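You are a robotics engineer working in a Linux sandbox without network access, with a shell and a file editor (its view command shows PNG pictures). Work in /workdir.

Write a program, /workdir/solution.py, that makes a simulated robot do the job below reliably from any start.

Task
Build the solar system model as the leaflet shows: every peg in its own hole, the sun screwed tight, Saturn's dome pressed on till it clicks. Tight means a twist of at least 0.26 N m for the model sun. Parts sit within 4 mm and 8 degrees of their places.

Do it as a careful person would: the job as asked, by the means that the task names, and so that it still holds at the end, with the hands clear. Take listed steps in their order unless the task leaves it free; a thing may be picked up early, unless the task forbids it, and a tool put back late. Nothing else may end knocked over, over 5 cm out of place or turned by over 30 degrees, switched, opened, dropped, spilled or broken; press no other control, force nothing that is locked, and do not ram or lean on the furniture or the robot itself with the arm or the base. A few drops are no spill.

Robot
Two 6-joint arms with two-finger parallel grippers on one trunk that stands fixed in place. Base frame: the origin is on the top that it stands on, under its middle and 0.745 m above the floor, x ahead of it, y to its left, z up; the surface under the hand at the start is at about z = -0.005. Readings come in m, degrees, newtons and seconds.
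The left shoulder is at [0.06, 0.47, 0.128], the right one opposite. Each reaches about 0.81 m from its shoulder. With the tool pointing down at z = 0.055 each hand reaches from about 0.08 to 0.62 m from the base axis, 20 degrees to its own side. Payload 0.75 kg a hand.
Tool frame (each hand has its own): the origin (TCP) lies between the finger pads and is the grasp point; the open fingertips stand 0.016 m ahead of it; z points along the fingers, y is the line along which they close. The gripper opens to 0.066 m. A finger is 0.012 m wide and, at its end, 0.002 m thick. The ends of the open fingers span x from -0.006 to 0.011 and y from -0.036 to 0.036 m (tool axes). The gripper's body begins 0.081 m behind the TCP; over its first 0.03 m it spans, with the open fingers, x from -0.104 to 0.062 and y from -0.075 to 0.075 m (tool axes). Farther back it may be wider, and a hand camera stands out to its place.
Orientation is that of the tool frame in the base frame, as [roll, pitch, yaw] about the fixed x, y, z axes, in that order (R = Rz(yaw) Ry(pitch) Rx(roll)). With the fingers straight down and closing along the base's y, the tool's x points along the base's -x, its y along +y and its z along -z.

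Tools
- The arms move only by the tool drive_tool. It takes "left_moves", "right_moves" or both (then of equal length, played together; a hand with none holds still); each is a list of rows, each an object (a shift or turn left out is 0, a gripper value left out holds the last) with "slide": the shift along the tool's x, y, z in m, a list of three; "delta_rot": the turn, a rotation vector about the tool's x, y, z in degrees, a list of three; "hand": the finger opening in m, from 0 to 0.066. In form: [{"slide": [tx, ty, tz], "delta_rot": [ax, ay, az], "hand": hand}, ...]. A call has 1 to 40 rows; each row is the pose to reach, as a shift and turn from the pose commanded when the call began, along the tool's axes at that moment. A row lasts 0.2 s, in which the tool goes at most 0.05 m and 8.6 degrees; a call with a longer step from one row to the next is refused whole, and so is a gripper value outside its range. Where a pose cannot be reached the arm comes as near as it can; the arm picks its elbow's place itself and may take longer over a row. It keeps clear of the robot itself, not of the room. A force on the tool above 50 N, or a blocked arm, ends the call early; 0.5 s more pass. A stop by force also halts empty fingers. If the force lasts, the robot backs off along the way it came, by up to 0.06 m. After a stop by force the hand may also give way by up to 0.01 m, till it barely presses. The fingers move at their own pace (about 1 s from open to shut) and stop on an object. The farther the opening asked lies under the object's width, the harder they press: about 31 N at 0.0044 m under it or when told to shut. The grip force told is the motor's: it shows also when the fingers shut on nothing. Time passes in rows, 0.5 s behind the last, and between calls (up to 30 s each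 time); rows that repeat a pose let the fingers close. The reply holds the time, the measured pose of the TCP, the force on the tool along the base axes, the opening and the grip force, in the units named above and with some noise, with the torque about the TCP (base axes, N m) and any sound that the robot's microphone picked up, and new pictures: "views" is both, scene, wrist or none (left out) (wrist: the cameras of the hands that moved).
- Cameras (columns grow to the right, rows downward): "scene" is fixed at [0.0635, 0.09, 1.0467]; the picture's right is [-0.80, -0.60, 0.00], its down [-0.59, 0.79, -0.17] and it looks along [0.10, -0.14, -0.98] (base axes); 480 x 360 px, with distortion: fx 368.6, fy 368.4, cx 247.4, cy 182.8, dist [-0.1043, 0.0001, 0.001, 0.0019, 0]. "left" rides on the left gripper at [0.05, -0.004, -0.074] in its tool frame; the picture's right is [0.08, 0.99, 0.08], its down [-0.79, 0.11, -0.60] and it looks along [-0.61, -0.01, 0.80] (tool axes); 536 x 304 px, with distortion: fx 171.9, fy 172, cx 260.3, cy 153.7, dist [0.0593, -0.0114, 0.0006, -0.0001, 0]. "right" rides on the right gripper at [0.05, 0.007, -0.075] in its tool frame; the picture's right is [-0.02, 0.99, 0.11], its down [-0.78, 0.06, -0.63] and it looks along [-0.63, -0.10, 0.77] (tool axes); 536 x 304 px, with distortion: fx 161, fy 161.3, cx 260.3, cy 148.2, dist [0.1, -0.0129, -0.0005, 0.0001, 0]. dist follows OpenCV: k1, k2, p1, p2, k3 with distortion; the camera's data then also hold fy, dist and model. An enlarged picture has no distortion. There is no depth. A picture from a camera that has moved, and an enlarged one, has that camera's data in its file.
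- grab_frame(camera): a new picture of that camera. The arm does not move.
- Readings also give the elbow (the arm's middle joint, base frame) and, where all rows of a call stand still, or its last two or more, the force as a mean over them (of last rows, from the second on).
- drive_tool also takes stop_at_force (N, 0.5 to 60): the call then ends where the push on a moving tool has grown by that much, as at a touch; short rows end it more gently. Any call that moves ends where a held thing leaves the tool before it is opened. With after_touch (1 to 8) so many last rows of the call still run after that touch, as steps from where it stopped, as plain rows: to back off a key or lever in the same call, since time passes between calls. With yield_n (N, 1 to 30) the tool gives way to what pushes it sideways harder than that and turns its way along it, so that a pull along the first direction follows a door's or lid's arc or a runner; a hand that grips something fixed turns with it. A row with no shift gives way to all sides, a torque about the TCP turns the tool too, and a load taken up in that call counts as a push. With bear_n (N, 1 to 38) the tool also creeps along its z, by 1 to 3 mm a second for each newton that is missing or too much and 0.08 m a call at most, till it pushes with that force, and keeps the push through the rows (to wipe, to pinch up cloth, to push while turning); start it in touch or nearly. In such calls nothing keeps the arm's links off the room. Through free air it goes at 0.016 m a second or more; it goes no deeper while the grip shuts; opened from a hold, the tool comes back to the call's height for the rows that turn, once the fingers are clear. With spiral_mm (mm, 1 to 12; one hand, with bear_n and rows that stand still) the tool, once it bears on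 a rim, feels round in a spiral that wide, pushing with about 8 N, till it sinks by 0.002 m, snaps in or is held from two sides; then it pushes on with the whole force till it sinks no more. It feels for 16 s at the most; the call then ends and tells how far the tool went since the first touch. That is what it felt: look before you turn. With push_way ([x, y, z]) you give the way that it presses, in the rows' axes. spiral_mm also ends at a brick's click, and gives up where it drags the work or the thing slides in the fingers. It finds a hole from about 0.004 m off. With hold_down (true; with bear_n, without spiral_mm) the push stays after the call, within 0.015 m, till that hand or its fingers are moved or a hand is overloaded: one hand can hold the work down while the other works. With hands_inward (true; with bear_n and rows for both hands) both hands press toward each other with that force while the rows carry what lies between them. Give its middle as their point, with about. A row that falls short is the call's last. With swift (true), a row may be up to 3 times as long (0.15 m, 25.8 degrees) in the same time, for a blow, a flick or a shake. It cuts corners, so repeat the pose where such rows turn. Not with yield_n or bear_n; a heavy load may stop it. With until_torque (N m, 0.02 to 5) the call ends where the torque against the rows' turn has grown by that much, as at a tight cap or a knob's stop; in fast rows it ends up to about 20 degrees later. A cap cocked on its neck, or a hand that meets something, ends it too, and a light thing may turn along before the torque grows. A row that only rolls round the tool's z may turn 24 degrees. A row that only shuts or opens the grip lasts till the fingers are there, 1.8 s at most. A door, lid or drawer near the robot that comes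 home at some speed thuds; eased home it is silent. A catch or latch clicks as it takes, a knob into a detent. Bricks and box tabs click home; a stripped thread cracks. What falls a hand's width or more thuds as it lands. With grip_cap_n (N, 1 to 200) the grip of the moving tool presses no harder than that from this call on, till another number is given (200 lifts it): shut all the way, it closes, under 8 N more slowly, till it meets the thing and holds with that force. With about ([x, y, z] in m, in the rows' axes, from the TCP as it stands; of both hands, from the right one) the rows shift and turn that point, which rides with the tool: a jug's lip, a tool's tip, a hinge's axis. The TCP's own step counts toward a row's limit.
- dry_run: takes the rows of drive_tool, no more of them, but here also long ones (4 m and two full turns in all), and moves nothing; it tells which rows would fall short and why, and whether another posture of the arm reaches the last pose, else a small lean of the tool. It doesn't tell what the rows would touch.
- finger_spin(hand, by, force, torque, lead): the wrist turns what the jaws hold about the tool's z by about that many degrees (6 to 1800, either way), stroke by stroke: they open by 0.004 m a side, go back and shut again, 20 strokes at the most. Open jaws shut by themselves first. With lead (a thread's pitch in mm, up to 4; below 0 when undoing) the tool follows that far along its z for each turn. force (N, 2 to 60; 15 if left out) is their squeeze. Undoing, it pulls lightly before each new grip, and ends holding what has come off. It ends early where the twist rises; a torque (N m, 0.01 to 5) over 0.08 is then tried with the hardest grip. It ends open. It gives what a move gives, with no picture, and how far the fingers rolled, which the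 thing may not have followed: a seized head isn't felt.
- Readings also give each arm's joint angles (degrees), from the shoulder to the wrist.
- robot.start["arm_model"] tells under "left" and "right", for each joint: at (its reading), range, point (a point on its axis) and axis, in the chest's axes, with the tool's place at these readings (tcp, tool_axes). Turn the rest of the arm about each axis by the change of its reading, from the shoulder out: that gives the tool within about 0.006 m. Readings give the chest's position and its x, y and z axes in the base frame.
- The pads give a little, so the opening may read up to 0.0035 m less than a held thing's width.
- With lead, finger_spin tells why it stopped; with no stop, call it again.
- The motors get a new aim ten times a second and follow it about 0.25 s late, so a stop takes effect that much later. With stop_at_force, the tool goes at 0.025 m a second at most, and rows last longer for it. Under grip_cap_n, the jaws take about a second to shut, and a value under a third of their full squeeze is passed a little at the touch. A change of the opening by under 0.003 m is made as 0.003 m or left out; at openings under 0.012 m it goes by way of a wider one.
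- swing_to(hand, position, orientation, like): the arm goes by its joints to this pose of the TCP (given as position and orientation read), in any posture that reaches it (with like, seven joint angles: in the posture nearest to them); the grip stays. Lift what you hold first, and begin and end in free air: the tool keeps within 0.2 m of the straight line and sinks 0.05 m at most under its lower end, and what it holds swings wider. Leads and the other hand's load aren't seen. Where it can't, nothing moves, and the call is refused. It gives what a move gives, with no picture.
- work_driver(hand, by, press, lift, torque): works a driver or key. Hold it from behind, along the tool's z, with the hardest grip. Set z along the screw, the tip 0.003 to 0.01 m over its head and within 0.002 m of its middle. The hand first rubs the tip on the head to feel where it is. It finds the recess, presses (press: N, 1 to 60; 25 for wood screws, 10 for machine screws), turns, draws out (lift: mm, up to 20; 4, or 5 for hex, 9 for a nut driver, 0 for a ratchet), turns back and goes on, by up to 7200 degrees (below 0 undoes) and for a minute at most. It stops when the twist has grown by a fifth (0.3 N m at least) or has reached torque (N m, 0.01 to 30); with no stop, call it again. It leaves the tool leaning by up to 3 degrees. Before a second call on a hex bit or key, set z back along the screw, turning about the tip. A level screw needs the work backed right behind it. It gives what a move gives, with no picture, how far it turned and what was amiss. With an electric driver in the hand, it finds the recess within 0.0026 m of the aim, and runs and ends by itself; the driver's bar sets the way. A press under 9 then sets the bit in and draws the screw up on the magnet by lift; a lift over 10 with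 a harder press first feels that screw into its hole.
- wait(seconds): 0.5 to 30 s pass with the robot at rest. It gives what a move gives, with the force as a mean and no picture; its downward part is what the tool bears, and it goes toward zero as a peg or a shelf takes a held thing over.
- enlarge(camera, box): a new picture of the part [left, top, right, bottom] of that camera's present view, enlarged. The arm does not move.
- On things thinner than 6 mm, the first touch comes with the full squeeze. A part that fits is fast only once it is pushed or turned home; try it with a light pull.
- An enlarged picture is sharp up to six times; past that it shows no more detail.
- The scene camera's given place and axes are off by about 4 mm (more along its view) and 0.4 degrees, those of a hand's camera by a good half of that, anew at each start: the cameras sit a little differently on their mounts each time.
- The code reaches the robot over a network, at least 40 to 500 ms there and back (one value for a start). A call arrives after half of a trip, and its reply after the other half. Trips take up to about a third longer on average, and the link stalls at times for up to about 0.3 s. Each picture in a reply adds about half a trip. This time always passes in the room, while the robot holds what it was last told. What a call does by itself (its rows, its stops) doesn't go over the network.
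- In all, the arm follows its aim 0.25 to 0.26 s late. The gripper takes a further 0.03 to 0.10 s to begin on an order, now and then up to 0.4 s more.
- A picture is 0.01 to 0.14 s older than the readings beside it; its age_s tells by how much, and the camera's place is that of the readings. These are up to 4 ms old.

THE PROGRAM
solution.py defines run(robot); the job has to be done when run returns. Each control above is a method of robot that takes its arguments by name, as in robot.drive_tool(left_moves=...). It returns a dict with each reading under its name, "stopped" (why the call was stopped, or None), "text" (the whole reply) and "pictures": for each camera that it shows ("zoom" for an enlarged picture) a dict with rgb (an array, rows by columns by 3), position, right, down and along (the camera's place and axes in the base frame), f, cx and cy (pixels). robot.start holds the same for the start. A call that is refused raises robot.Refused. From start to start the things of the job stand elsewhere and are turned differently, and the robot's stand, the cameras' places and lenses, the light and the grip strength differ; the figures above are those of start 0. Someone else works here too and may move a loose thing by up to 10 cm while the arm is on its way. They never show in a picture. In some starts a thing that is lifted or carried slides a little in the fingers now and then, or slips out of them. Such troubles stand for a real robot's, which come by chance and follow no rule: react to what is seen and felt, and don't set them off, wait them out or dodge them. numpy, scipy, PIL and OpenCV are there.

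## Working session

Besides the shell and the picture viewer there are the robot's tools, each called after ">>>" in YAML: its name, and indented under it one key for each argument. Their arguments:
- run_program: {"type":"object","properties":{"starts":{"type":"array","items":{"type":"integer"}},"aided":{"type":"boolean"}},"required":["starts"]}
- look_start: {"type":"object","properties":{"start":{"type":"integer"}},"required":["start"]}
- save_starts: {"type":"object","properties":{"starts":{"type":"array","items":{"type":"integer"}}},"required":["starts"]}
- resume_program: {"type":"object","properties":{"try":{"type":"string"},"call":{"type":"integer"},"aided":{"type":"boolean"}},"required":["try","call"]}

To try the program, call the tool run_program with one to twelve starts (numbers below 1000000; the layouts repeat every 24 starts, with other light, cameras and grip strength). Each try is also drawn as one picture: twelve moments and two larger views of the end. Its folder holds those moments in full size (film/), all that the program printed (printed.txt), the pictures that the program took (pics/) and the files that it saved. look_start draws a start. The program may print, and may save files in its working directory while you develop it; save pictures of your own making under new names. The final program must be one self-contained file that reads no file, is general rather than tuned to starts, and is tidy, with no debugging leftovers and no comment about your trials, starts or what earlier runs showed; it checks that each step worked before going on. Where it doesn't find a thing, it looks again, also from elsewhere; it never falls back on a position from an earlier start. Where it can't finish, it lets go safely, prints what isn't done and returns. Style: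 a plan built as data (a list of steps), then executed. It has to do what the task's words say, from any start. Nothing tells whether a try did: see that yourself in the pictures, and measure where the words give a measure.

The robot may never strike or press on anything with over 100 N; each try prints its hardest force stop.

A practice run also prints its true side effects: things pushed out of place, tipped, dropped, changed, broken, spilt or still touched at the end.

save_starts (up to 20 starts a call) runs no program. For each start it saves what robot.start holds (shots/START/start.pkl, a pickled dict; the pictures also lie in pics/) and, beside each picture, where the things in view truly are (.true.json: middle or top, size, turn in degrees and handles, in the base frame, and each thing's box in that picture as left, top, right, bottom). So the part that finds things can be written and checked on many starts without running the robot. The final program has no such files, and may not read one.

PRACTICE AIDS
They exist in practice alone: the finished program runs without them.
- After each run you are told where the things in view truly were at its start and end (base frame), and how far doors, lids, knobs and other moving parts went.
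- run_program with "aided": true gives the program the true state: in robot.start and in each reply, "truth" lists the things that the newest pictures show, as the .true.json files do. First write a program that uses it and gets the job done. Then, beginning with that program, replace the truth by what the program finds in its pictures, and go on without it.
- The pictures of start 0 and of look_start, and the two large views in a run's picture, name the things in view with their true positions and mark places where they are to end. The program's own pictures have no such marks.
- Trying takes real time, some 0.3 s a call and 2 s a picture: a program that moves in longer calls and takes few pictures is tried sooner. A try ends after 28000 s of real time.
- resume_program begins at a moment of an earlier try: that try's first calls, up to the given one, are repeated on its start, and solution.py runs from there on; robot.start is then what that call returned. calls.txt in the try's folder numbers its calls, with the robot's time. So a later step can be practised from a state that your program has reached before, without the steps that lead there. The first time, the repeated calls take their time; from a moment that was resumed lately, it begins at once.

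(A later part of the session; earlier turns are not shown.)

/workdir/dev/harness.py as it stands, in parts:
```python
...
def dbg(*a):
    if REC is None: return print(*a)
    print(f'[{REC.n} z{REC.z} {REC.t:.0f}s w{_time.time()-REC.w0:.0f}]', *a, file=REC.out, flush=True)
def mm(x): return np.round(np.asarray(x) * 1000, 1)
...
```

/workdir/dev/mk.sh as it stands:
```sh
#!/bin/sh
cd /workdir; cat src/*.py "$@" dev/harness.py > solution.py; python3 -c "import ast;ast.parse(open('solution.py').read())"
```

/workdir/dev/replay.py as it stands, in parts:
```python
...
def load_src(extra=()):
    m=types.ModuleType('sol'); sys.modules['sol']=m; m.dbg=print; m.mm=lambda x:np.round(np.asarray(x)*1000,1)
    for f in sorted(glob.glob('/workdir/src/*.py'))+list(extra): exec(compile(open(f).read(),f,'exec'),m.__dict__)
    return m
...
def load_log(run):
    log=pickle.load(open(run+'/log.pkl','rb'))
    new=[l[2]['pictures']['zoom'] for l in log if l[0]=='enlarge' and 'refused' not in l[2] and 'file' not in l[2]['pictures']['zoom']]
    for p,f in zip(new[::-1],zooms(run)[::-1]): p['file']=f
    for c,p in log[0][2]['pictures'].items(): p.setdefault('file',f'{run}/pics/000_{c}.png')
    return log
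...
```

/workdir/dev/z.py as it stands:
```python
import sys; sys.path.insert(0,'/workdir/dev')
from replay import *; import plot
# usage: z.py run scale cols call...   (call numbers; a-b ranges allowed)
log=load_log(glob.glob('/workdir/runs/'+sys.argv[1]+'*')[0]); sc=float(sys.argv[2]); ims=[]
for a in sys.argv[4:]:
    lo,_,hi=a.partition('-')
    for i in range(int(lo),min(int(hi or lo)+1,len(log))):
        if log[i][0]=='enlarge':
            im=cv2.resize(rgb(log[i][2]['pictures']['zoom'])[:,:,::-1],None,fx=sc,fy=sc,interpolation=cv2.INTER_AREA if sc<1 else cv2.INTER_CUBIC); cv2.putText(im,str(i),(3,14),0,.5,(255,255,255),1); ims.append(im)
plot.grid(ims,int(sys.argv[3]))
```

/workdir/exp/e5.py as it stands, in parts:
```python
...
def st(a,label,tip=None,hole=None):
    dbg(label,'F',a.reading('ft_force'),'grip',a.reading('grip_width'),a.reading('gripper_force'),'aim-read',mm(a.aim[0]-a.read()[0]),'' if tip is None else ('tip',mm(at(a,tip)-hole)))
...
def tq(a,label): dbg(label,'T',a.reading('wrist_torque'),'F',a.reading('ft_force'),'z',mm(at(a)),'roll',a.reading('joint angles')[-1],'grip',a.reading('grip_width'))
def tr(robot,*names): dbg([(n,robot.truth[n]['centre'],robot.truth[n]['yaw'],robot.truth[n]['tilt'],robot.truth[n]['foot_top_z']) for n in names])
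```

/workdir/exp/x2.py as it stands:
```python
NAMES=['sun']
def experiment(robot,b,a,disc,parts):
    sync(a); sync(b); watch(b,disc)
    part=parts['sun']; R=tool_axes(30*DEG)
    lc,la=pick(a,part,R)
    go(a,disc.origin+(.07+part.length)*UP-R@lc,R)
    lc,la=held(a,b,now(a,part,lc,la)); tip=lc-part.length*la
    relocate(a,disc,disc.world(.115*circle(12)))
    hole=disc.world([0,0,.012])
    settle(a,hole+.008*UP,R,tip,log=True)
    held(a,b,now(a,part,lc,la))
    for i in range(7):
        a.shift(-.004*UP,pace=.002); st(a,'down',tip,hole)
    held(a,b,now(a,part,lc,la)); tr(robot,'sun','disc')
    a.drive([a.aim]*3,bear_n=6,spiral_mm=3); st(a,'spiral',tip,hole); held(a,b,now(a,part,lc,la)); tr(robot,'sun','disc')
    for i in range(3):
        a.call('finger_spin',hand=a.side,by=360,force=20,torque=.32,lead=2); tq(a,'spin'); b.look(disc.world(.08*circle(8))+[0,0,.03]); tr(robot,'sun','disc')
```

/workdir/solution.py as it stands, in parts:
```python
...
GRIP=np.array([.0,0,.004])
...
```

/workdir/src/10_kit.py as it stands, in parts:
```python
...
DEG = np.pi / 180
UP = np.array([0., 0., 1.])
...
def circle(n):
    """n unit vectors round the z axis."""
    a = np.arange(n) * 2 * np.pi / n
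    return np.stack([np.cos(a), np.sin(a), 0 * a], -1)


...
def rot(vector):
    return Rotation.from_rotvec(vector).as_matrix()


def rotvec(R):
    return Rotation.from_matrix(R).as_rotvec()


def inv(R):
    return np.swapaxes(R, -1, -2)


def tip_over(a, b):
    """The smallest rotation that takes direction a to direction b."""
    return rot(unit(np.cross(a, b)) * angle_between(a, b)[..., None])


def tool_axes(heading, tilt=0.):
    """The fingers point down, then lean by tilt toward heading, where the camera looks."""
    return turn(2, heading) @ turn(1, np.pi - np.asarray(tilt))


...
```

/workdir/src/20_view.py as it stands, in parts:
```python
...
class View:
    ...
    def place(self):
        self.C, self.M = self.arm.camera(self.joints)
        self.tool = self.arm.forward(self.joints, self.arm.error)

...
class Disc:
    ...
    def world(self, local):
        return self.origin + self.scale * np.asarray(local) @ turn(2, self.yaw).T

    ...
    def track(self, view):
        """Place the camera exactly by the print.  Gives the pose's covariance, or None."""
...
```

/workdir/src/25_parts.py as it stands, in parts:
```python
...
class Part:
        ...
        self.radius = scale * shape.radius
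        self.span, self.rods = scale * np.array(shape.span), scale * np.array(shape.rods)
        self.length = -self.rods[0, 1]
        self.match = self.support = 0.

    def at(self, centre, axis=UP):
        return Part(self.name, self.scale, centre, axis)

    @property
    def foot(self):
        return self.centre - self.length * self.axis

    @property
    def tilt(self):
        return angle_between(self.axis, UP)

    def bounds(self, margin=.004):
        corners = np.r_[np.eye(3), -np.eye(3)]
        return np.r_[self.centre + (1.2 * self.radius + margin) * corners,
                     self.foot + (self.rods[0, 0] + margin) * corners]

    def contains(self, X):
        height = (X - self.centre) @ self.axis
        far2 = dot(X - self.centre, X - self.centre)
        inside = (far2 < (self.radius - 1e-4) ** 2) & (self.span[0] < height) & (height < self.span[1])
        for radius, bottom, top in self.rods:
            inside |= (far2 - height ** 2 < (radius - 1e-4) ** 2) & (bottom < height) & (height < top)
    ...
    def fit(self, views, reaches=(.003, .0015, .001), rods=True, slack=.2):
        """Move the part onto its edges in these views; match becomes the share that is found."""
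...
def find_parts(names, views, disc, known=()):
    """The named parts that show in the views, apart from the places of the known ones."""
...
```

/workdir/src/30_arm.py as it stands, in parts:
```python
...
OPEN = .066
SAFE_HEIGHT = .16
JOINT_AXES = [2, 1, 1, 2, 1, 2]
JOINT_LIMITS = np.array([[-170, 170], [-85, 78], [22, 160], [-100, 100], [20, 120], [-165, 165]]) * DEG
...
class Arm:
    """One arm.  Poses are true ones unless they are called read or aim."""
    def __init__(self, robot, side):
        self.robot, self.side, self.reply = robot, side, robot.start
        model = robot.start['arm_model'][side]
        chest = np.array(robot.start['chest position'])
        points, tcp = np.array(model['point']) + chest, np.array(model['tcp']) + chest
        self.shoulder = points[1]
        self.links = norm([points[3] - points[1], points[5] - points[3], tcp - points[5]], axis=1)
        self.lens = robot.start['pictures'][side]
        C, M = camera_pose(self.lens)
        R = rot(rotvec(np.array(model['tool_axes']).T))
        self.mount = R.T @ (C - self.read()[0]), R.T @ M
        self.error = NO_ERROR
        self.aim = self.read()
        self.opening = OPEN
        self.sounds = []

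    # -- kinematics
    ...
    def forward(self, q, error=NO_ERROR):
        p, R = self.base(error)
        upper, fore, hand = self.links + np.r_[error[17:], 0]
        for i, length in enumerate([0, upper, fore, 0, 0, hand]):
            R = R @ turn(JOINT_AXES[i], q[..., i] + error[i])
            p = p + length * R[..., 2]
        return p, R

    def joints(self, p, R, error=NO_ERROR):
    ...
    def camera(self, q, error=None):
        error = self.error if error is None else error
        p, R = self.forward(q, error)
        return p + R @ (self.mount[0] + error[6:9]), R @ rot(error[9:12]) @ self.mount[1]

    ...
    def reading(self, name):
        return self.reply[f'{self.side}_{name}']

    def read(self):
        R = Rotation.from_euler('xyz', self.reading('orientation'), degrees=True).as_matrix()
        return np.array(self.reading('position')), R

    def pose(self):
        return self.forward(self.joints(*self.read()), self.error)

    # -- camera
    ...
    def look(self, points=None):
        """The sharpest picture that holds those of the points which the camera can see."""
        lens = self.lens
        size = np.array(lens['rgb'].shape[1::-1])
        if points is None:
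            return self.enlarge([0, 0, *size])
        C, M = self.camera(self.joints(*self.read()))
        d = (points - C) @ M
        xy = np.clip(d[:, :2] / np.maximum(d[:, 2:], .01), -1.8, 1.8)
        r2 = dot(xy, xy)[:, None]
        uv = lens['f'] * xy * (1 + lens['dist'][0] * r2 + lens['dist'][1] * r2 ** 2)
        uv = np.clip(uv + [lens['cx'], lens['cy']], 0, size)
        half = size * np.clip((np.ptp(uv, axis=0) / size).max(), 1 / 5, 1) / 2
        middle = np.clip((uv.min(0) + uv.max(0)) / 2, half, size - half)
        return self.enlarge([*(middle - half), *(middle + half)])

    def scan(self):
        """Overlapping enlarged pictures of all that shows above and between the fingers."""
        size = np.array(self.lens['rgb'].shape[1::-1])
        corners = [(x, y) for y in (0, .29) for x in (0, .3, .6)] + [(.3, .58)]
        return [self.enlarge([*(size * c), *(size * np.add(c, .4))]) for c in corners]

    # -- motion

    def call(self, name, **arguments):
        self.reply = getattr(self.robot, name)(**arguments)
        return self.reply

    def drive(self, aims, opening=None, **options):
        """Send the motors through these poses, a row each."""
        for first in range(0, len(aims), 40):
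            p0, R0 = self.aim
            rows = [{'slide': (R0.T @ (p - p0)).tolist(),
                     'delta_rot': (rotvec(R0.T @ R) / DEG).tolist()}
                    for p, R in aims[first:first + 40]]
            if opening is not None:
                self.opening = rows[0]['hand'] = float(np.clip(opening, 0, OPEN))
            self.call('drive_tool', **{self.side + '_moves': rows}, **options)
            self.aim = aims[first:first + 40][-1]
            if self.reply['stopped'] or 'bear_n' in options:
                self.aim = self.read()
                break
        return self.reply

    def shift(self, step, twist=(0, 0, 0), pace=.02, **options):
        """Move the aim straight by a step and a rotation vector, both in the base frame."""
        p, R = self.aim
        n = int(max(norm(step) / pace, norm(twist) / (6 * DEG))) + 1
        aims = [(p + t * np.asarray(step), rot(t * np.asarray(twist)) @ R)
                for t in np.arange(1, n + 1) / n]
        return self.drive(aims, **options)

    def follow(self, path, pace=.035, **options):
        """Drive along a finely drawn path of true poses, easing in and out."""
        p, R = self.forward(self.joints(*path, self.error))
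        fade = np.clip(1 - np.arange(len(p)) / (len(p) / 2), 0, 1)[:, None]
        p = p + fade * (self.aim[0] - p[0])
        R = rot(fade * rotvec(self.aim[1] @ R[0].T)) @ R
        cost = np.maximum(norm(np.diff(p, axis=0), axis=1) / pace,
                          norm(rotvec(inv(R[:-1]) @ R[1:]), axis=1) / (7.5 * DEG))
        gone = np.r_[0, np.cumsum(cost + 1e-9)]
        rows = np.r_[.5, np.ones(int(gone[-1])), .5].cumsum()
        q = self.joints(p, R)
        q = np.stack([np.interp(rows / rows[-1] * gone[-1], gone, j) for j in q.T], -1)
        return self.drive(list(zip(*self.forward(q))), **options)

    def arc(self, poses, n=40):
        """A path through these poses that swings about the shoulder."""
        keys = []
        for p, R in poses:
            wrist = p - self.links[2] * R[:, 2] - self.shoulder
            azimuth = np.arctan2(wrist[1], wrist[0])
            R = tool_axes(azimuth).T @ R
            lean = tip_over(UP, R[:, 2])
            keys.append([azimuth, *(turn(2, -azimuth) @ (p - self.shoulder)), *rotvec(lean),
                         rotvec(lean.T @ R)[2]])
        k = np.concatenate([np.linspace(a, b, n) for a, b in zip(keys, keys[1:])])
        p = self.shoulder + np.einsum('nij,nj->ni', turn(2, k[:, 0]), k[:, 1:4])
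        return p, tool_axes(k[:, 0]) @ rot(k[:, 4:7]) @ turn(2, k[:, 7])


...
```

```bash
cd /workdir && sed -n '27,200p' runs/011_start52/dbg.txt | cut -c1-330; python3 dev/z.py 011 .75 4 193-231
```

```text
[186 z162 159s w4] {'sun': array([ 0.3708, -0.2488,  0.0368])}
[193 z163 174s w14] relook [-0.3 -0.  -0.2] 0.6206896551724138
[193 z163 174s w14] settle [ -1.8  -0.6 -51.8] [-0.2  0.4 -0.1]
[194 z163 176s w15] settle [ 1.1 -0.6 -0.1] [0.2 0.2 0.4]
[195 z163 176s w16] settle [ 1.5 -0.3  1.6] [0.3 0.  0.3]
[196 z163 178s w17] settle [ 2.3 -0.9  1.9] [ 0.1 -0.2 -0. ]
[197 z163 178s w18] settle [1.6 1.  1.8] [ 0.2 -0.3 -0.2]
[198 z163 180s w18] settle [0.1 0.5 0.9] [ 0.2 -0.1 -0.2]
[199 z164 180s w19] relook [ 0.1 -0.   0.5] 0.6724137931034483
[199 z164 180s w19] settle [0.2 0.5 1.4] [ 0.2 -0.1 -0.2]
[199 z164 180s w19] before [-0.4  0.3  2.6] [ -0.6488  -0.713  -57.2877]
[201 z164 183s w22] closed F [-2.8, -1.7, 0.5] grip 0.0449 33.2 aim-read [5.1 3.4 8.2] 
[202 z164 185s w24] lifted F [-0.1, 1.3, -3.6] grip 0.0449 32.9 aim-read [ 5.1  2.6 14.9] 
[205 z166 187s w28]  held [0] [-0.1 -0.1  2.6] axis [-0.6 -0.7] foot [ 0.3  0.4 37. ] match 0.7
[205 z166 187s w28]  held [0, 1] [-0.2 -0.1  2.7] axis [-0.8 -2.1] foot [ 0.3  1.2 37.1] match 0.7
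[206 z167 187s w29] disc shift [-0.1 -0.3  0.2] [ 0.01 -0.04  0.03]
[206 z167 187s w29] settle [  2.2   4.1 -42.5] [ 1.  -0.7 -0.5]
[207 z167 190s w30] settle [-3.2 -2.2 -3.5] [-0.1  0.4  1. ]
[208 z167 191s w31] settle [-0.5  1.3  5.3] [0.4 0.1 0.6]
[209 z167 192s w32] settle [2.2 2.6 5.2] [ 0.8 -0.5  0.2]
[210 z167 193s w33] settle [ 1.2 -0.3  2.9] [ 0.2 -0.3 -0.2]
[211 z167 194s w35] settle [ 0.2 -0.6  1.9] [ 0.2 -0.1 -0.3]
[213 z169 194s w36]  held [0] [ 0.1 -0.   2.2] axis [-0.8 -2.1] foot [ 0.5  1.2 36.6] match 0.72
[213 z169 194s w36]  held [0, 1] [ 0.  -0.   2.2] axis [ 2.6 -5.7] foot [-1.5  3.4 36.5] match 0.61
[214 z169 196s w38] down F [1.5, 2.2, -0.9] grip 0.0449 32.6 aim-read [ 0.5  3.9 15.6] ('tip', array([0.7, 2.2, 6.1]))
[215 z169 197s w39] down F [3.2, 5.9, -0.2] grip 0.0449 33.4 aim-read [-0.1  2.9 13.2] ('tip', array([1.5, 3.4, 4.5]))
[216 z169 199s w41] down F [2.1, 3.7, 0.3] grip 0.0449 33.2 aim-read [-0.3  2.5 10.5] ('tip', array([1.8, 4. , 3.2]))
[217 z169 200s w42] down F [3.0, 3.5, 1.1] grip 0.0449 32.8 aim-read [-0.2  2.9  9.3] ('tip', array([1.8, 3.6, 0.4]))
[218 z169 202s w44] down F [2.4, 4.5, 6.8] grip 0.0449 32.7 aim-read [-0.5  2.7  5.9] ('tip', array([ 2.2,  4. , -0.2]))
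[219 z169 203s w47] down F [0.7, 2.3, 9.7] grip 0.0449 33.1 aim-read [-1.   2.   1.8] ('tip', array([ 2.8,  4.8, -0.1]))
[220 z169 204s w49] down F [0.1, 1.9, 12.5] grip 0.0449 33.0 aim-read [-1.2  1.7 -2.2] ('tip', array([ 3.2,  5.3, -0. ]))
[222 z171 204s w51]  held [0] [-0.   0.3  2.4] axis [-0.8 -2.1] foot [ 0.4  1.5 36.9] match 0.78
[222 z171 204s w51]  held [0, 1] [-0.1  0.3  2.5] axis [-0.2 -2.5] foot [ 0.1  1.8 36.9] match 0.61
[222 z171 204s w51] [('sun', [0.319, -0.041, 0.064], 160.0, 1, [0.034, 0.094]), ('disc', [0.316, -0.045, 0.019], -92.0, 0, [0.004, 0.034])]
[223 z171 222s w87]    >> drive_tool None | the right tool went since the first touch: [-0.0019, -0.0017, -0.0051]
[223 z171 222s w87] spiral F [5.5, 8.7, 9.7] grip 0.0447 32.4 aim-read [0. 0. 0.] ('tip', array([ 2.7,  4.9, -5.3]))
[225 z173 222s w89]  held [0] [-0.2  0.2  1.6] axis [-0.8 -2.1] foot [ 0.3  1.4 36. ] match 0.71
[225 z173 222s w89]  held [0, 1] [-0.2  0.2  1.7] axis [-1.4 -2.9] foot [ 0.7  1.9 36. ] match 0.6
[225 z173 222s w89] [('sun', [0.318, -0.043, 0.06], 159.0, 0, [0.03, 0.089]), ('disc', [0.318, -0.043, 0.019], -89.0, 0, [0.004, 0.034])]
[226 z173 285s w148]    >> finger_spin None | fingers rolled: 123.0 | strokes: 5
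[226 z173 285s w148] spin T [0.06, -0.05, 0.09] F [-3.5, -6.2, -0.6] z [317.1 -46.1  38.9] roll 175.0 grip 0.0661
[227 z174 285s w149] [('sun', [0.317, -0.05, 0.059], 41.0, 0, [0.03, 0.088]), ('disc', [0.317, -0.05, 0.019], -88.0, 0, [0.004, 0.034])]
[228 z174 350s w213]    >> finger_spin None | fingers rolled: 3.0 | strokes: 3
[228 z174 350s w213] spin T [-0.08, 0.02, 0.0] F [-0.8, 0.0, 2.9] z [319.5 -45.   35.2] roll 175.3 grip 0.0658
[229 z175 350s w214] [('sun', [0.326, -0.055, 0.059], 41.0, 0, [0.03, 0.088]), ('disc', [0.326, -0.055, 0.019], -88.0, 0, [0.004, 0.034])]
[230 z175 411s w278]    >> finger_spin None | fingers rolled: 3.0 | strokes: 3
[230 z175 411s w278] spin T [-0.04, -0.03, -0.04] F [-3.1, 0.7, 4.5] z [323.4 -45.9  36.5] roll 175.0 grip 0.0653
[231 z176 411s w279] [('sun', [0.333, -0.058, 0.059], 40.0, 0, [0.03, 0.088]), ('disc', [0.333, -0.058, 0.019], -89.0, 0, [0.004, 0.034])]
[231 z176 411s w279] end
```

View /tmp/m.png

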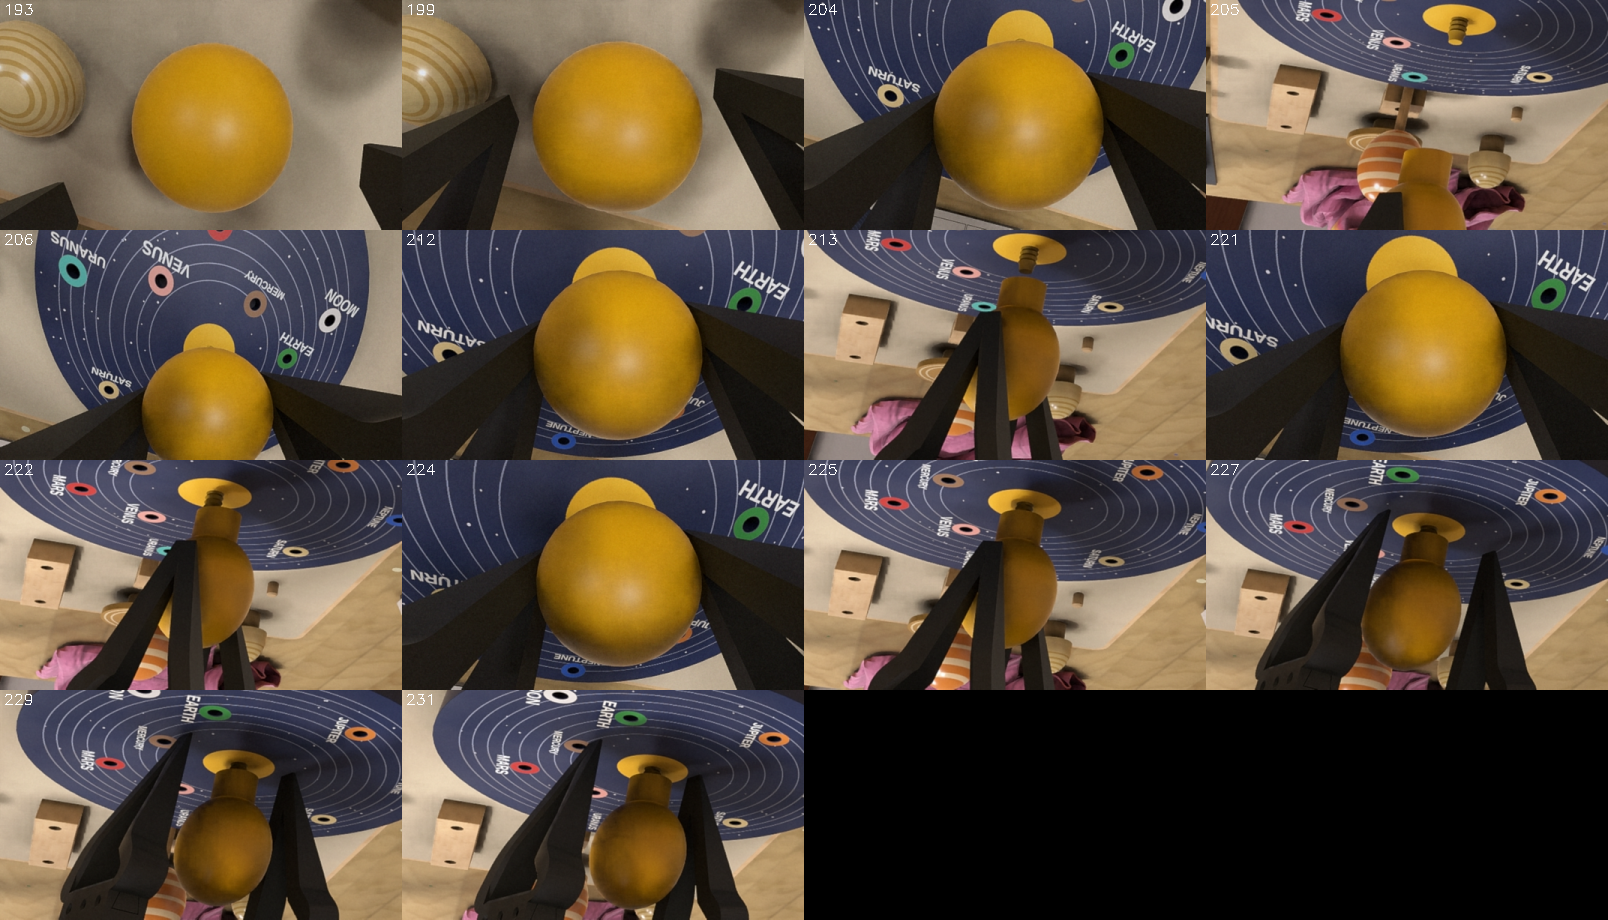

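```bash
cd /workdir && cat > dev/joints.py <<'E'
import sys; sys.path.insert(0,'/workdir/dev')
from replay import *
m=load_src()
def series(run,side):
    log=load_log(glob.glob('/workdir/runs/'+run+'*')[0]); st=log[0][2]
    for p in st['pictures'].values(): p['rgb']=np.zeros((304,536,3),'u1')
    a=m.Arm(types.SimpleNamespace(start=st),side); aim=None; out=[]
    for i,(name,kw,r) in enumerate(log):
        if 'refused' in r or name in('enlarge','start'): continue
        a.reply=r
        if name=='swing_to' and kw['hand']==side: aim=np.array(kw['position']),m.Rotation.from_euler('xyz',kw['orientation'],degrees=True).as_matrix()
        elif name=='drive_tool' and side+'_moves' in kw:
            row=kw[side+'_moves'][-1]
            if r['stopped'] or 'bear_n' in kw: aim=a.read()
            elif aim is not None: aim=aim[0]+aim[1]@row['slide'],aim[1]@m.rot(np.array(row['delta_rot'])*m.DEG)
        else: continue
        if aim is not None: out.append((i,a.joints(*aim)/m.DEG,a.joints(*a.read())/m.DEG,a.reading('ft_force'),a.reading('wrist_torque')))
    return out
if __name__=='__main__':
    np.set_printoptions(precision=2,formatter={'float':lambda x:'%6.2f'%x})
    S=series(sys.argv[1],sys.argv[2]); lo,hi=(map(int,sys.argv[3:5]) if len(sys.argv)>3 else (0,9999))
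    for (i0,c0,q0,_,_),(i,c,q,F,T) in zip(S,S[1:]):
        if lo<=i<=hi: print(i,'dc',c-c0,'dq',q-q0,'u',c-q)
E
python3 dev/joints.py 011 right 187 220
```

```text
190 dc [ 26.99  40.12 -22.76  -0.67 -16.90  -4.35] dq [ 26.23  40.39 -22.27  -0.43 -16.64  -4.73] u [  0.72  -0.32  -0.71  -0.09  -0.23   0.04]
191 dc [  0.00   0.00   0.00   0.00   0.00   0.00] dq [ -0.04   0.14  -0.26   0.09   0.00  -0.06] u [  0.75  -0.47  -0.45  -0.18  -0.24   0.09]
192 dc [  0.75   2.65   5.66  -0.43  -9.43   0.75] dq [  0.74   2.57   5.24  -0.27  -9.42   0.05] u [  0.77  -0.38  -0.03  -0.33  -0.25   0.79]
194 dc [  0.04   4.54   4.62  -0.22  -8.67   0.74] dq [  0.35   4.51   4.66  -0.25  -8.74   0.96] u [  0.46  -0.36  -0.08  -0.30  -0.18   0.58]
195 dc [ -0.32   0.09  -0.13   0.34   0.02  -0.89] dq [ -0.01   0.20   0.08   0.02  -0.09  -0.12] u [  0.15  -0.47  -0.29   0.03  -0.07  -0.19]
196 dc [ -0.31  -0.10  -0.22   0.33   0.12  -0.77] dq [ -0.02   0.01   0.04   0.36  -0.01  -0.51] u [ -0.14  -0.59  -0.55  -0.01   0.06  -0.45]
197 dc [ -0.29  -0.10  -0.28  -0.03   0.15  -0.27] dq [ -0.30   0.00  -0.03   0.02   0.20  -0.52] u [ -0.13  -0.69  -0.80  -0.07   0.02  -0.20]
198 dc [  0.01  -0.08  -0.27  -0.07  -0.01   0.27] dq [ -0.01   0.04  -0.26  -0.14   0.04   0.06] u [ -0.12  -0.81  -0.81  -0.00  -0.04   0.01]
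200 dc [  0.00   0.00   0.00   0.00   0.00   0.00] dq [ -0.02  -0.04  -0.13  -0.11   0.18  -0.07] u [ -0.10  -0.77  -0.68   0.11  -0.22   0.07]
201 dc [  0.00   0.00   0.00   0.00   0.00   0.00] dq [  0.00   0.00   0.00   0.00   0.00   0.00] u [ -0.10  -0.77  -0.68   0.11  -0.22   0.07]
202 dc [  0.00  -6.19  -8.01   0.39  14.18  -0.91] dq [  0.07  -5.67  -7.45   0.45  13.70  -0.66] u [ -0.17  -1.29  -1.24   0.05   0.26  -0.18]
203 dc [ 23.66  22.02 -33.43  -0.29  12.91  24.60] dq [ 23.29  21.01 -33.63  -0.16  13.08  23.75] u [  0.20  -0.28  -1.04  -0.08   0.10   0.68]
207 dc [  0.06   1.65   5.45  -0.20  -8.28   1.06] dq [  0.01   1.99   4.18  -0.38  -7.64   1.53] u [  0.25  -0.62   0.23   0.10  -0.55   0.21]
208 dc [  0.07  -0.42   1.40   0.30  -0.80  -0.92] dq [  0.03  -0.01   1.74   0.06  -1.23  -0.30] u [  0.29  -1.04  -0.11   0.34  -0.12  -0.42]
209 dc [  0.03  -0.30  -0.53   0.25   0.52  -0.70] dq [  0.06   0.02  -0.04   0.28   0.65  -0.45] u [  0.26  -1.36  -0.60   0.32  -0.25  -0.67]
210 dc [ -0.05  -0.20  -0.67  -0.04  -0.04  -0.25] dq [  0.00   0.02  -0.50   0.15  -0.09  -0.44] u [  0.20  -1.58  -0.77   0.13  -0.20  -0.48]
211 dc [ -0.06  -0.30  -0.05  -0.19   0.02   0.18] dq [  0.01  -0.01  -0.17  -0.19   0.06  -0.04] u [  0.13  -1.86  -0.65   0.13  -0.23  -0.26]
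214 dc [  0.00   0.18   0.47  -0.01  -0.65   0.04] dq [  0.02   0.00  -0.00  -0.03  -0.44   0.05] u [  0.11  -1.68  -0.17   0.15  -0.45  -0.27]
215 dc [  0.00   0.19   0.46  -0.01  -0.65   0.04] dq [  0.01   0.01   0.31  -0.03  -0.76   0.05] u [  0.11  -1.50  -0.02   0.17  -0.34  -0.29]
216 dc [  0.00   0.20   0.45  -0.01  -0.65   0.04] dq [ -0.03  -0.04   0.32   0.07  -0.56  -0.12] u [  0.13  -1.26   0.11   0.09  -0.42  -0.13]
217 dc [  0.00   0.21   0.43  -0.01  -0.64   0.04] dq [  0.01   0.01   0.53  -0.06  -0.63   0.06] u [  0.13  -1.07   0.01   0.14  -0.43  -0.15]
218 dc [  0.00   0.22   0.42  -0.01  -0.64   0.04] dq [ -0.03  -0.15   0.39   0.02  -0.59  -0.01] u [  0.16  -0.70   0.05   0.11  -0.47  -0.10]
219 dc [  0.00   0.22   0.41  -0.01  -0.63   0.04] dq [ -0.01   0.01  -0.03  -0.01  -0.21  -0.10] u [  0.16  -0.48   0.48   0.11  -0.90   0.03]
220 dc [  0.00   0.23   0.40  -0.01  -0.63   0.04] dq [  0.01  -0.24   0.42  -0.03  -0.63   0.04] u [  0.16  -0.01   0.46   0.13  -0.89   0.03]
```

```bash
cd /workdir && python3 - <<'E'
s=open('exp/x2.py').read()
s=s[:s.index("    for i in range(3):\n        a.call('finger_spin'")]
s+='''    def roll(deg,pace,**kw):
        n=int(abs(deg)/pace)+1
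        a.call('drive_tool',right_moves=[{'delta_rot':[0,0,deg*(k+1)/n]} for k in range(n)],**kw)
    def hand(w): a.call('drive_tool',right_moves=[{'hand':w}])
    J=lambda:a.reading('joint angles')[-1]
    def peek(): b.look(disc.world(.04*circle(8))+[0,0,.01]); tr(robot,'sun','disc')
    tq(a,'begin')
    for i in range(7):
        roll(160-J(),16,bear_n=4,until_torque=.15); tq(a,'stroke'); peek()
        if a.reply['stopped']: break
        hand(.06); tq(a,'open'); roll(-160-J(),23); tq(a,'back'); hand(0); tq(a,'shut')
    for i in range(8):
        roll(3,1,bear_n=8); tq(a,'tighten'); peek()
'''
open('exp/x3.py','w').write(s)
E
echo "011_start52 225" > dev/resume.txt; dev/mk.sh exp/e4.py exp/e5.py exp/x3.py
```

```text
(no output)
```

>>> resume_program:
  try: "011_start52"
  call: 225
  aided: true

```text
start 52: the program ran to its end; ended at 277 s after 28 calls; force stops 0; side effects: planets base is still touched; planets sun is still touched; picture: runs/012_start52/film.png
truly, at the start (base frame, m): model venus middle [0.343, 0.201, 0.031], turned -51.0 degrees; model earth middle [0.173, -0.219, 0.026], turned 177.0 degrees; model mars middle [0.296, 0.3, 0.024], turned -174.0 degrees; model jupiter middle [0.307, -0.209, 0.039], turned 28.0 degrees; saturn bowl middle [0.449, 0.154, 0.033], turned -48.0 degrees; model uranus middle [0.129, 0.024, 0.029], turned -75.0 degrees; model neptune middle [0.455, 0.224, 0.034], turned 54.0 degrees; model moon middle [0.203, 0.197, 0.028], turned 173.0 degrees; saturn ring middle [0.303, -0.303, 0.017], turned 73.0 degrees; model sun middle [0.372, -0.25, 0.033], turned 160.0 degrees; saturn dome middle [0.384, -0.306, 0.027], turned -92.0 degrees; orbit disc middle [0.316, -0.045, 0.019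], turned -92.0 degrees; cream work board middle [0.316, -0.045, 0.01], turned -92.0 degrees; pink t-shirt middle [0.332, -0.521, 0.03], its own corners (two of the hem, then the upper outer ends) [[0.334, -0.6, -0.001], [0.328, -0.527, -0.001], [0.432, -0.474, -0.001], [0.253, -0.573, -0.001]], the middle of its top edge [0.357, -0.438, 0.003], 20% lying open; solar system leaflet middle [0.586, -0.029, 0.131], turned -92.0 degrees
truly, at the end (base frame, m): model venus middle [0.343, 0.201, 0.031], turned -51.0 degrees; model earth middle [0.173, -0.219, 0.026], turned 177.0 degrees; model mars middle [0.296, 0.3, 0.024], turned -174.0 degrees; model jupiter middle [0.307, -0.209, 0.039], turned 28.0 degrees; saturn bowl middle [0.449, 0.154, 0.033], turned -48.0 degrees; model uranus middle [0.129, 0.024, 0.029], turned -75.0 degrees; model neptune middle [0.455, 0.224, 0.034], turned 54.0 degrees; saturn ring middle [0.303, -0.303, 0.017], turned 73.0 degrees; model sun middle [0.319, -0.048, 0.055], turned 174.0 degrees; saturn dome middle [0.384, -0.306, 0.027], turned -92.0 degrees; orbit disc middle [0.319, -0.048, 0.019], turned -94.0 degrees; cream work board middle [0.316, -0.045, 0.01], turned -92.0 degrees; solar system leaflet middle [0.586, -0.029, 0.131], turned -92.0 degrees
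```

```bash
cd /workdir && sed -n '/begin/,$p' runs/012_start52/dbg.txt | cut -c1-260
```

```text
[225 z173 222s w5] begin T [-0.45, 0.05, 0.09] F [5.5, 8.7, 9.7] z [315.  -42.5  61.6] roll 32.0 grip 0.0447
[226 z173 231s w19] stroke T [-0.14, -0.76, 0.08] F [0.9, 2.8, 4.3] z [313.1 -45.5  59.2] roll 158.9 grip 0.0438
[227 z174 231s w20] [('sun', [0.315, -0.047, 0.059], 34.0, 0, [0.029, 0.088]), ('disc', [0.315, -0.047, 0.019], -87.0, 0, [0.004, 0.035])]
[228 z174 232s w22] open T [0.06, -0.07, 0.09] F [1.1, 0.1, 2.4] z [311.5 -46.2  57.8] roll 159.6 grip 0.06
[229 z174 236s w25] back T [0.06, 0.0, -0.08] F [-1.5, -2.6, 0.1] z [310.3 -47.7  54.8] roll -159.0 grip 0.06
[230 z174 238s w28] shut T [0.06, 0.03, 0.02] F [-1.4, -2.1, 4.1] z [310.3 -47.7  54.7] roll -159.6 grip 0.0423
[231 z174 246s w46] stroke T [-0.13, -0.34, 0.07] F [0.3, 1.2, 6.2] z [314.  -46.8  47.4] roll 159.0 grip 0.0412
[232 z175 246s w47] [('sun', [0.316, -0.044, 0.057], 76.0, 0, [0.027, 0.086]), ('disc', [0.316, -0.044, 0.019], -88.0, 0, [0.004, 0.034])]
[233 z175 248s w49] open T [0.05, -0.06, 0.09] F [-1.1, -1.0, 0.9] z [312.6 -46.6  44.4] roll 159.3 grip 0.0603
[234 z175 251s w52] back T [-0.09, 0.01, -0.07] F [-0.1, -0.3, 1.6] z [311.9 -49.1  41.4] roll -158.8 grip 0.0603
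[235 z175 253s w55] shut T [0.13, -0.02, -0.02] F [-2.6, -4.1, 1.6] z [310.7 -48.3  41.7] roll -159.2 grip 0.0403
[236 z175 260s w69]    >> drive_tool stopped in row 17 (right hand): the torque grew by the amount asked; the commanded pose is now the measured one | stopped in row 17 (right hand): the torque grew by the amount asked; the commanded pose is now the measured o
[236 z175 260s w69] stroke T [0.08, 0.23, -0.21] F [0.7, 1.4, 2.4] z [317.7 -50.   36.3] roll 83.7 grip 0.0391
[237 z176 260s w70] [('sun', [0.314, -0.049, 0.055], -165.0, 0, [0.026, 0.084]), ('disc', [0.314, -0.049, 0.019], -91.0, 0, [0.004, 0.034])]
[238 z176 262s w73] tighten T [-0.64, 0.37, 0.13] F [-2.0, -3.0, 10.3] z [318.4 -49.7  36.3] roll 85.4 grip 0.0391
[239 z177 262s w74] [('sun', [0.315, -0.049, 0.055], -166.0, 0, [0.026, 0.084]), ('disc', [0.315, -0.049, 0.019], -92.0, 0, [0.004, 0.034])]
[240 z177 264s w78] tighten T [-1.0, 0.06, 0.37] F [-0.9, -2.0, 10.6] z [319.1 -49.5  36.3] roll 87.8 grip 0.0391
[241 z178 264s w79] [('sun', [0.315, -0.049, 0.055], -169.0, 0, [0.026, 0.084]), ('disc', [0.315, -0.049, 0.019], -92.0, 0, [0.004, 0.034])]
[242 z178 266s w84] tighten T [-1.02, 0.1, 0.43] F [1.4, 0.3, 9.9] z [319.6 -49.7  36.3] roll 90.7 grip 0.0391
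[243 z179 266s w85] [('sun', [0.316, -0.049, 0.055], -171.0, 0, [0.026, 0.084]), ('disc', [0.316, -0.049, 0.019], -92.0, 0, [0.004, 0.034])]
[244 z179 268s w89] tighten T [-0.98, 0.14, 0.44] F [-0.3, -2.4, 9.9] z [320.1 -50.2  36.2] roll 93.8 grip 0.0391
[245 z180 268s w90] [('sun', [0.317, -0.049, 0.055], -174.0, 0, [0.026, 0.084]), ('disc', [0.317, -0.049, 0.019], -93.0, 0, [0.004, 0.034])]
[246 z180 270s w95] tighten T [-1.11, -0.03, 0.44] F [0.7, -0.4, 8.7] z [320.6 -50.4  36.2] roll 96.4 grip 0.0391
[247 z181 270s w96] [('sun', [0.317, -0.049, 0.055], -177.0, 0, [0.026, 0.084]), ('disc', [0.317, -0.049, 0.019], -93.0, 0, [0.004, 0.034])]
[248 z181 272s w101] tighten T [-1.15, 0.15, 0.47] F [1.8, -0.4, 9.7] z [321.2 -50.5  36.4] roll 99.4 grip 0.0391
[249 z182 272s w102] [('sun', [0.318, -0.049, 0.055], 180.0, 0, [0.026, 0.084]), ('disc', [0.318, -0.048, 0.019], -94.0, 0, [0.004, 0.034])]
[250 z182 274s w106] tighten T [-1.09, 0.03, 0.44] F [1.9, 2.1, 9.5] z [321.9 -50.4  36.4] roll 102.7 grip 0.0391
[251 z183 274s w107] [('sun', [0.319, -0.048, 0.055], 177.0, 0, [0.026, 0.084]), ('disc', [0.319, -0.048, 0.019], -94.0, 0, [0.004, 0.034])]
[252 z183 276s w112] tighten T [-0.9, 0.23, 0.41] F [0.5, -1.8, 8.8] z [322.2 -50.6  36.4] roll 105.8 grip 0.0391
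[253 z184 276s w113] [('sun', [0.319, -0.048, 0.055], 174.0, 0, [0.026, 0.084]), ('disc', [0.319, -0.048, 0.019], -94.0, 0, [0.004, 0.034])]
[253 z184 276s w113] end
```

```bash
cd /workdir && python3 - <<'E'
s=open('src/30_arm.py').read()
i=s.index('    # -- motion'); j=s.index('    def arc(')
s=s[:i]+'''    # -- motion

    def drive(self, aims, opening=None, **options):
        """Send the motors through these joint angles, a row each, and learn how they lag."""
        before = self.angles
        for first in range(0, len(aims), 40):
            p0, R0 = self.forward(self.aim)
            rows = [{'slide': (R0.T @ (p - p0)).tolist(), 'delta_rot': (rotvec(R0.T @ R) / DEG).tolist()}
                    for p, R in zip(*self.forward(np.array(aims[first:first + 40])))]
            if opening is not None:
                self.opening = rows[0]['hand'] = float(np.clip(opening, 0, OPEN))
            self.reply = self.robot.drive_tool(**{self.side + '_moves': rows}, **options)
            self.aim = aims[first:first + 40][-1]
            if self.reply['stopped'] or 'bear_n' in options:
                self.aim = self.angles
                return self.reply['stopped']
        moved, lag = self.angles - before, self.aim - self.angles
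        self.lag = np.where(abs(moved) > .3 * DEG, lag - np.sign(moved) * PLAY,
                            np.clip(self.lag, lag - PLAY, lag + PLAY))
        return None

    def reset_aim(self):
        """Make the motors' aim known exactly; to be done in free air."""
        aim = self.angles
        self.reply = self.robot.swing_to(hand=self.side, position=self.reading('position'),
                                         orientation=self.reading('orientation'))
        self.aim = aim

    def follow(self, path, pace=.035, **options):
        """Drive along a finely drawn path of poses, taking up each joint's play."""
        q = self.joints(*path, self.error)
        p, R = path
        cost = np.maximum(norm(np.diff(p, axis=0), axis=1) / pace,
                          norm(rotvec(inv(R[:-1]) @ R[1:]), axis=1) / (6.5 * DEG))
        gone = np.r_[0, np.cumsum(cost + 1e-9)]
        rows = np.r_[0, .5, np.ones(int(gone[-1])), .5].cumsum()
        q = np.stack([np.interp(rows / rows[-1] * gone[-1], gone, j) for j in q.T], -1)
        lag = self.lag + PLAY * np.sign(np.gradient(q, axis=0))
        return self.drive(q + np.where(np.ptp(q, axis=0) > .04 * DEG, lag, self.aim - self.angles),
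                          **options)

    def slide(self, goal, R=None, point=GRIP, pace=.012, **options):
        """Move a point that rides with the tool straight to its goal."""
        p0, R0 = self.pose()
        t = np.linspace(0, 1, 20)[:, None]
        axes = rot(t * rotvec((R0 if R is None else R) @ R0.T)) @ R0
        return self.follow(((1 - t) * (p0 + R0 @ point) + t * goal - axes @ point, axes), pace, **options)

    def roll(self, angle, pace=22 * DEG, **options):
        """Turn the last joint alone to this angle."""
        aims = np.tile(self.aim, (int(abs(angle - self.aim[5]) / pace) + 1, 1))
        aims[:, 5] = np.linspace(self.aim[5], angle, len(aims) + 1)[1:]
        return self.drive(aims, **options)

    def grip(self, opening, **options):
        self.drive([self.aim], opening, **options)

'''+s[j:]
s=s.replace('''        self.aim = self.read()
        self.opening = OPEN
        self.sounds = []
''','''        self.aim, self.lag, self.opening = self.angles, np.zeros(6), OPEN
''')
s=s.replace('''    def pose(self):
        return self.forward(self.joints(*self.read()), self.error)
''','''    @property
    def angles(self):
        return self.joints(*self.read())

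    def pose(self):
        return self.forward(self.angles, self.error)

    def place_of(self, point=GRIP):
        p, R = self.pose()
        return p + R @ point
''').replace("self.camera(self.joints(*self.read()))","self.camera(self.angles)")
s=s.replace('''SAFE_HEIGHT = .16
''','''GRIP = np.array([.0005, 0, .004])
PLAY = np.array([.3, .5, .35, .15, .17, .5]) * DEG
''')
open('src/30_arm.py','w').write(s)
E
cat > exp/e5.py <<'E'
_survey=run
def run(robot):
    _survey(robot)
    global go
    def go(a,p,R): a.follow(a.arc([a.pose(),(np.array(p),R)]))
    arms=robot.cal.arms; disc=robot.cal.disc; L,Rt=arms
    for a in arms: a.white=np.ones(3); a.reset_aim(); a.lag=np.array([0,-.8,-.4,0,0,0])*DEG
    for v in robot.views: v.place()
    parts=find_parts(NAMES,robot.views,disc)
    dbg('begin',{k:p.centre for k,p in parts.items()})
    experiment(robot,L,Rt,disc,parts)
def watch(a,disc):
    sg=1 if a.side=='left' else -1
    go(a,[disc.origin[0]-.03,disc.origin[1]+sg*.34,.13],tool_axes(-sg*85*DEG,15*DEG))
def held(a,b,part,label=''):
    vs=[a.look(part.bounds(.008)),b.look(part.bounds(.008))]
    p,R=a.pose()
    q=part.at(part.centre,part.axis).fit(vs,(.004,.002,.001,.0006),slack=.03)
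    dbg(label,'held',mm(R.T@(q.centre-p)),'axis',(R.T@q.axis/DEG)[:2].round(1),'foot',mm(R.T@(q.foot-p)),'match',round(q.match,2))
    return R.T@(q.centre-p),R.T@q.axis
def st(a,label,tip=None,hole=None):
    dbg(label,'F',a.reading('ft_force'),'Tz',a.reading('wrist_torque')[2],'grip',a.reading('grip_width'),'roll',a.reading('joint angles')[-1],'' if tip is None else mm(a.place_of(tip)-hole))
def lower(a,goal,R,point=GRIP,heights=(.02,.008,0)):
    for h in heights:
        a.slide(goal+h*UP,R,point,pace=.008); dbg('  lower',h*1000,mm(a.place_of(point)-goal-h*UP),(rotvec(R@a.pose()[1].T)/DEG).round(1))
def pick(a,part,R,force=200,off=0):
    go(a,part.centre+.09*UP-R@GRIP,R); a.grip(2*part.radius+.025)
    lower(a,part.centre,R,heights=[.02+part.radius])
    c=part.centre; part.fit([a.look(part.bounds(.008))],slack=.01); dbg('relook',mm(part.centre-c),part.match)
    if part.name in('ring','dome'): part.centre=c; part.axis=UP
    lower(a,part.centre+off*UP,R,heights=[.012,0])
    p,Rr=a.pose(); lc,la=Rr.T@(part.centre-p),Rr.T@part.axis; dbg('before',mm(lc),la/DEG)
    a.grip(0,grip_cap_n=force); st(a,'closed'); a.opening=2*part.radius
    a.slide(a.place_of()+.08*UP); st(a,'lifted')
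    return lc,la
def now(a,part,lc,la):
    p,R=a.pose(); return part.at(p+R@lc,R@la)
def relocate(a,disc,pts):
    v=a.look(pts); C,M=v.C,v.M
    if disc.track(v) is None: dbg('no track'); return
    D=M@v.M.T; o=C+D@(disc.origin-v.C); dbg('disc shift',mm(o-disc.origin),(rotvec(D)/DEG).round(2)); disc.origin=o; disc.yaw+=rotvec(D)[2]
def tr(robot,*names): dbg([(n,robot.truth[n]['centre'],robot.truth[n]['yaw'],robot.truth[n]['tilt'],robot.truth[n]['foot_top_z']) for n in names])
E
cat > exp/x4.py <<'E'
NAMES=['sun']
def experiment(robot,b,a,disc,parts):
    watch(b,disc)
    part=parts['sun']; R=tool_axes(30*DEG)
    lc,la=pick(a,part,R)
    go(a,disc.origin+(.06+part.length)*UP-R@lc,R)
    lc,la=held(a,b,now(a,part,lc,la)); tip=lc-part.length*la
    relocate(a,disc,disc.world(.115*circle(12)))
    hole=disc.world([0,0,.012]); R=tip_over(R@la,UP)@R
    def peek(): b.look(disc.world(.04*circle(8))+[0,0,.01]); tr(robot,'sun','disc')
    lower(a,hole,R,tip,(.02,.01,.004,-.002,-.008)); st(a,'down',tip,hole); peek()
    if a.place_of(tip)[2]>hole[2]-.003:
        a.drive([a.aim]*3,bear_n=6,spiral_mm=3); st(a,'spiral',tip,hole); peek()
    for i in range(7):
        why=a.roll(165*DEG,16*DEG,until_torque=.12); st(a,'stroke',tip,hole); peek()
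        if why: break
        a.grip(.062); a.roll(-165*DEG)
        relocate(a,disc,disc.world(.115*circle(12)))
        part=now(a,part,lc,la) if i==0 else part
        part.fit([a.look(part.bounds(.008))],(.004,.002,.001),rods=False); dbg('sun',mm(part.centre-disc.origin-part.length*UP),part.match)
        R=a.pose()[1]; R=tip_over(R[:,2],-UP)@R
        lower(a,part.centre,R,heights=(0,0)); a.grip(0); st(a,'shut',tip,hole)
    for i in range(6):
        a.roll(a.aim[5]+4*DEG,1.5*DEG); st(a,'tighten',tip,hole); peek()
E
echo "009_start52 186" > dev/resume.txt; dev/mk.sh exp/e4.py exp/e5.py exp/x4.py
```

```text
(no output)
```

>>> resume_program:
  try: "009_start52"
  call: 186
  aided: true

```text
start 52: the program ran to its end; ended at 327 s after 96 calls; force stops 0; side effects: planets sun is still touched; picture: runs/013_start52/film.png
truly, at the start (base frame, m): model venus middle [0.343, 0.201, 0.031], turned -51.0 degrees; model earth middle [0.173, -0.219, 0.026], turned 177.0 degrees; model mars middle [0.296, 0.3, 0.024], turned -174.0 degrees; model jupiter middle [0.307, -0.209, 0.039], turned 28.0 degrees; saturn bowl middle [0.449, 0.154, 0.033], turned -48.0 degrees; model uranus middle [0.129, 0.024, 0.029], turned -75.0 degrees; model neptune middle [0.455, 0.224, 0.034], turned 54.0 degrees; model moon middle [0.203, 0.197, 0.028], turned 173.0 degrees; saturn ring middle [0.303, -0.303, 0.017], turned 73.0 degrees; model sun middle [0.372, -0.25, 0.033], turned 160.0 degrees; saturn dome middle [0.384, -0.306, 0.027], turned -92.0 degrees; orbit disc middle [0.316, -0.045, 0.019], turned -92.0 degrees; cream work board middle [0.316, -0.045, 0.01], turned -92.0 degrees; pink t-shirt middle [0.332, -0.521, 0.03], its own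 corners (two of the hem, then the upper outer ends) [[0.334, -0.6, -0.001], [0.328, -0.527, -0.001], [0.432, -0.474, -0.001], [0.253, -0.573, -0.001]], the middle of its top edge [0.357, -0.438, 0.003], 20% lying open; solar system leaflet middle [0.586, -0.029, 0.131], turned -92.0 degrees
truly, at the end (base frame, m): model venus middle [0.343, 0.201, 0.031], turned -51.0 degrees; model earth middle [0.173, -0.219, 0.026], turned 177.0 degrees; model mars middle [0.296, 0.3, 0.024], turned -174.0 degrees; model jupiter middle [0.307, -0.209, 0.039], turned 28.0 degrees; saturn bowl middle [0.449, 0.154, 0.033], turned -48.0 degrees; model uranus middle [0.129, 0.024, 0.029], turned -75.0 degrees; model neptune middle [0.455, 0.224, 0.034], turned 54.0 degrees; saturn ring middle [0.303, -0.303, 0.017], turned 73.0 degrees; model sun middle [0.304, -0.053, 0.052], turned -166.0 degrees; saturn dome middle [0.385, -0.306, 0.027], turned -92.0 degrees; orbit disc middle [0.304, -0.053, 0.019], turned -40.0 degrees; cream work board middle [0.316, -0.045, 0.01], turned -92.0 degrees; solar system leaflet middle [0.586, -0.029, 0.131], turned -92.0 degrees
```

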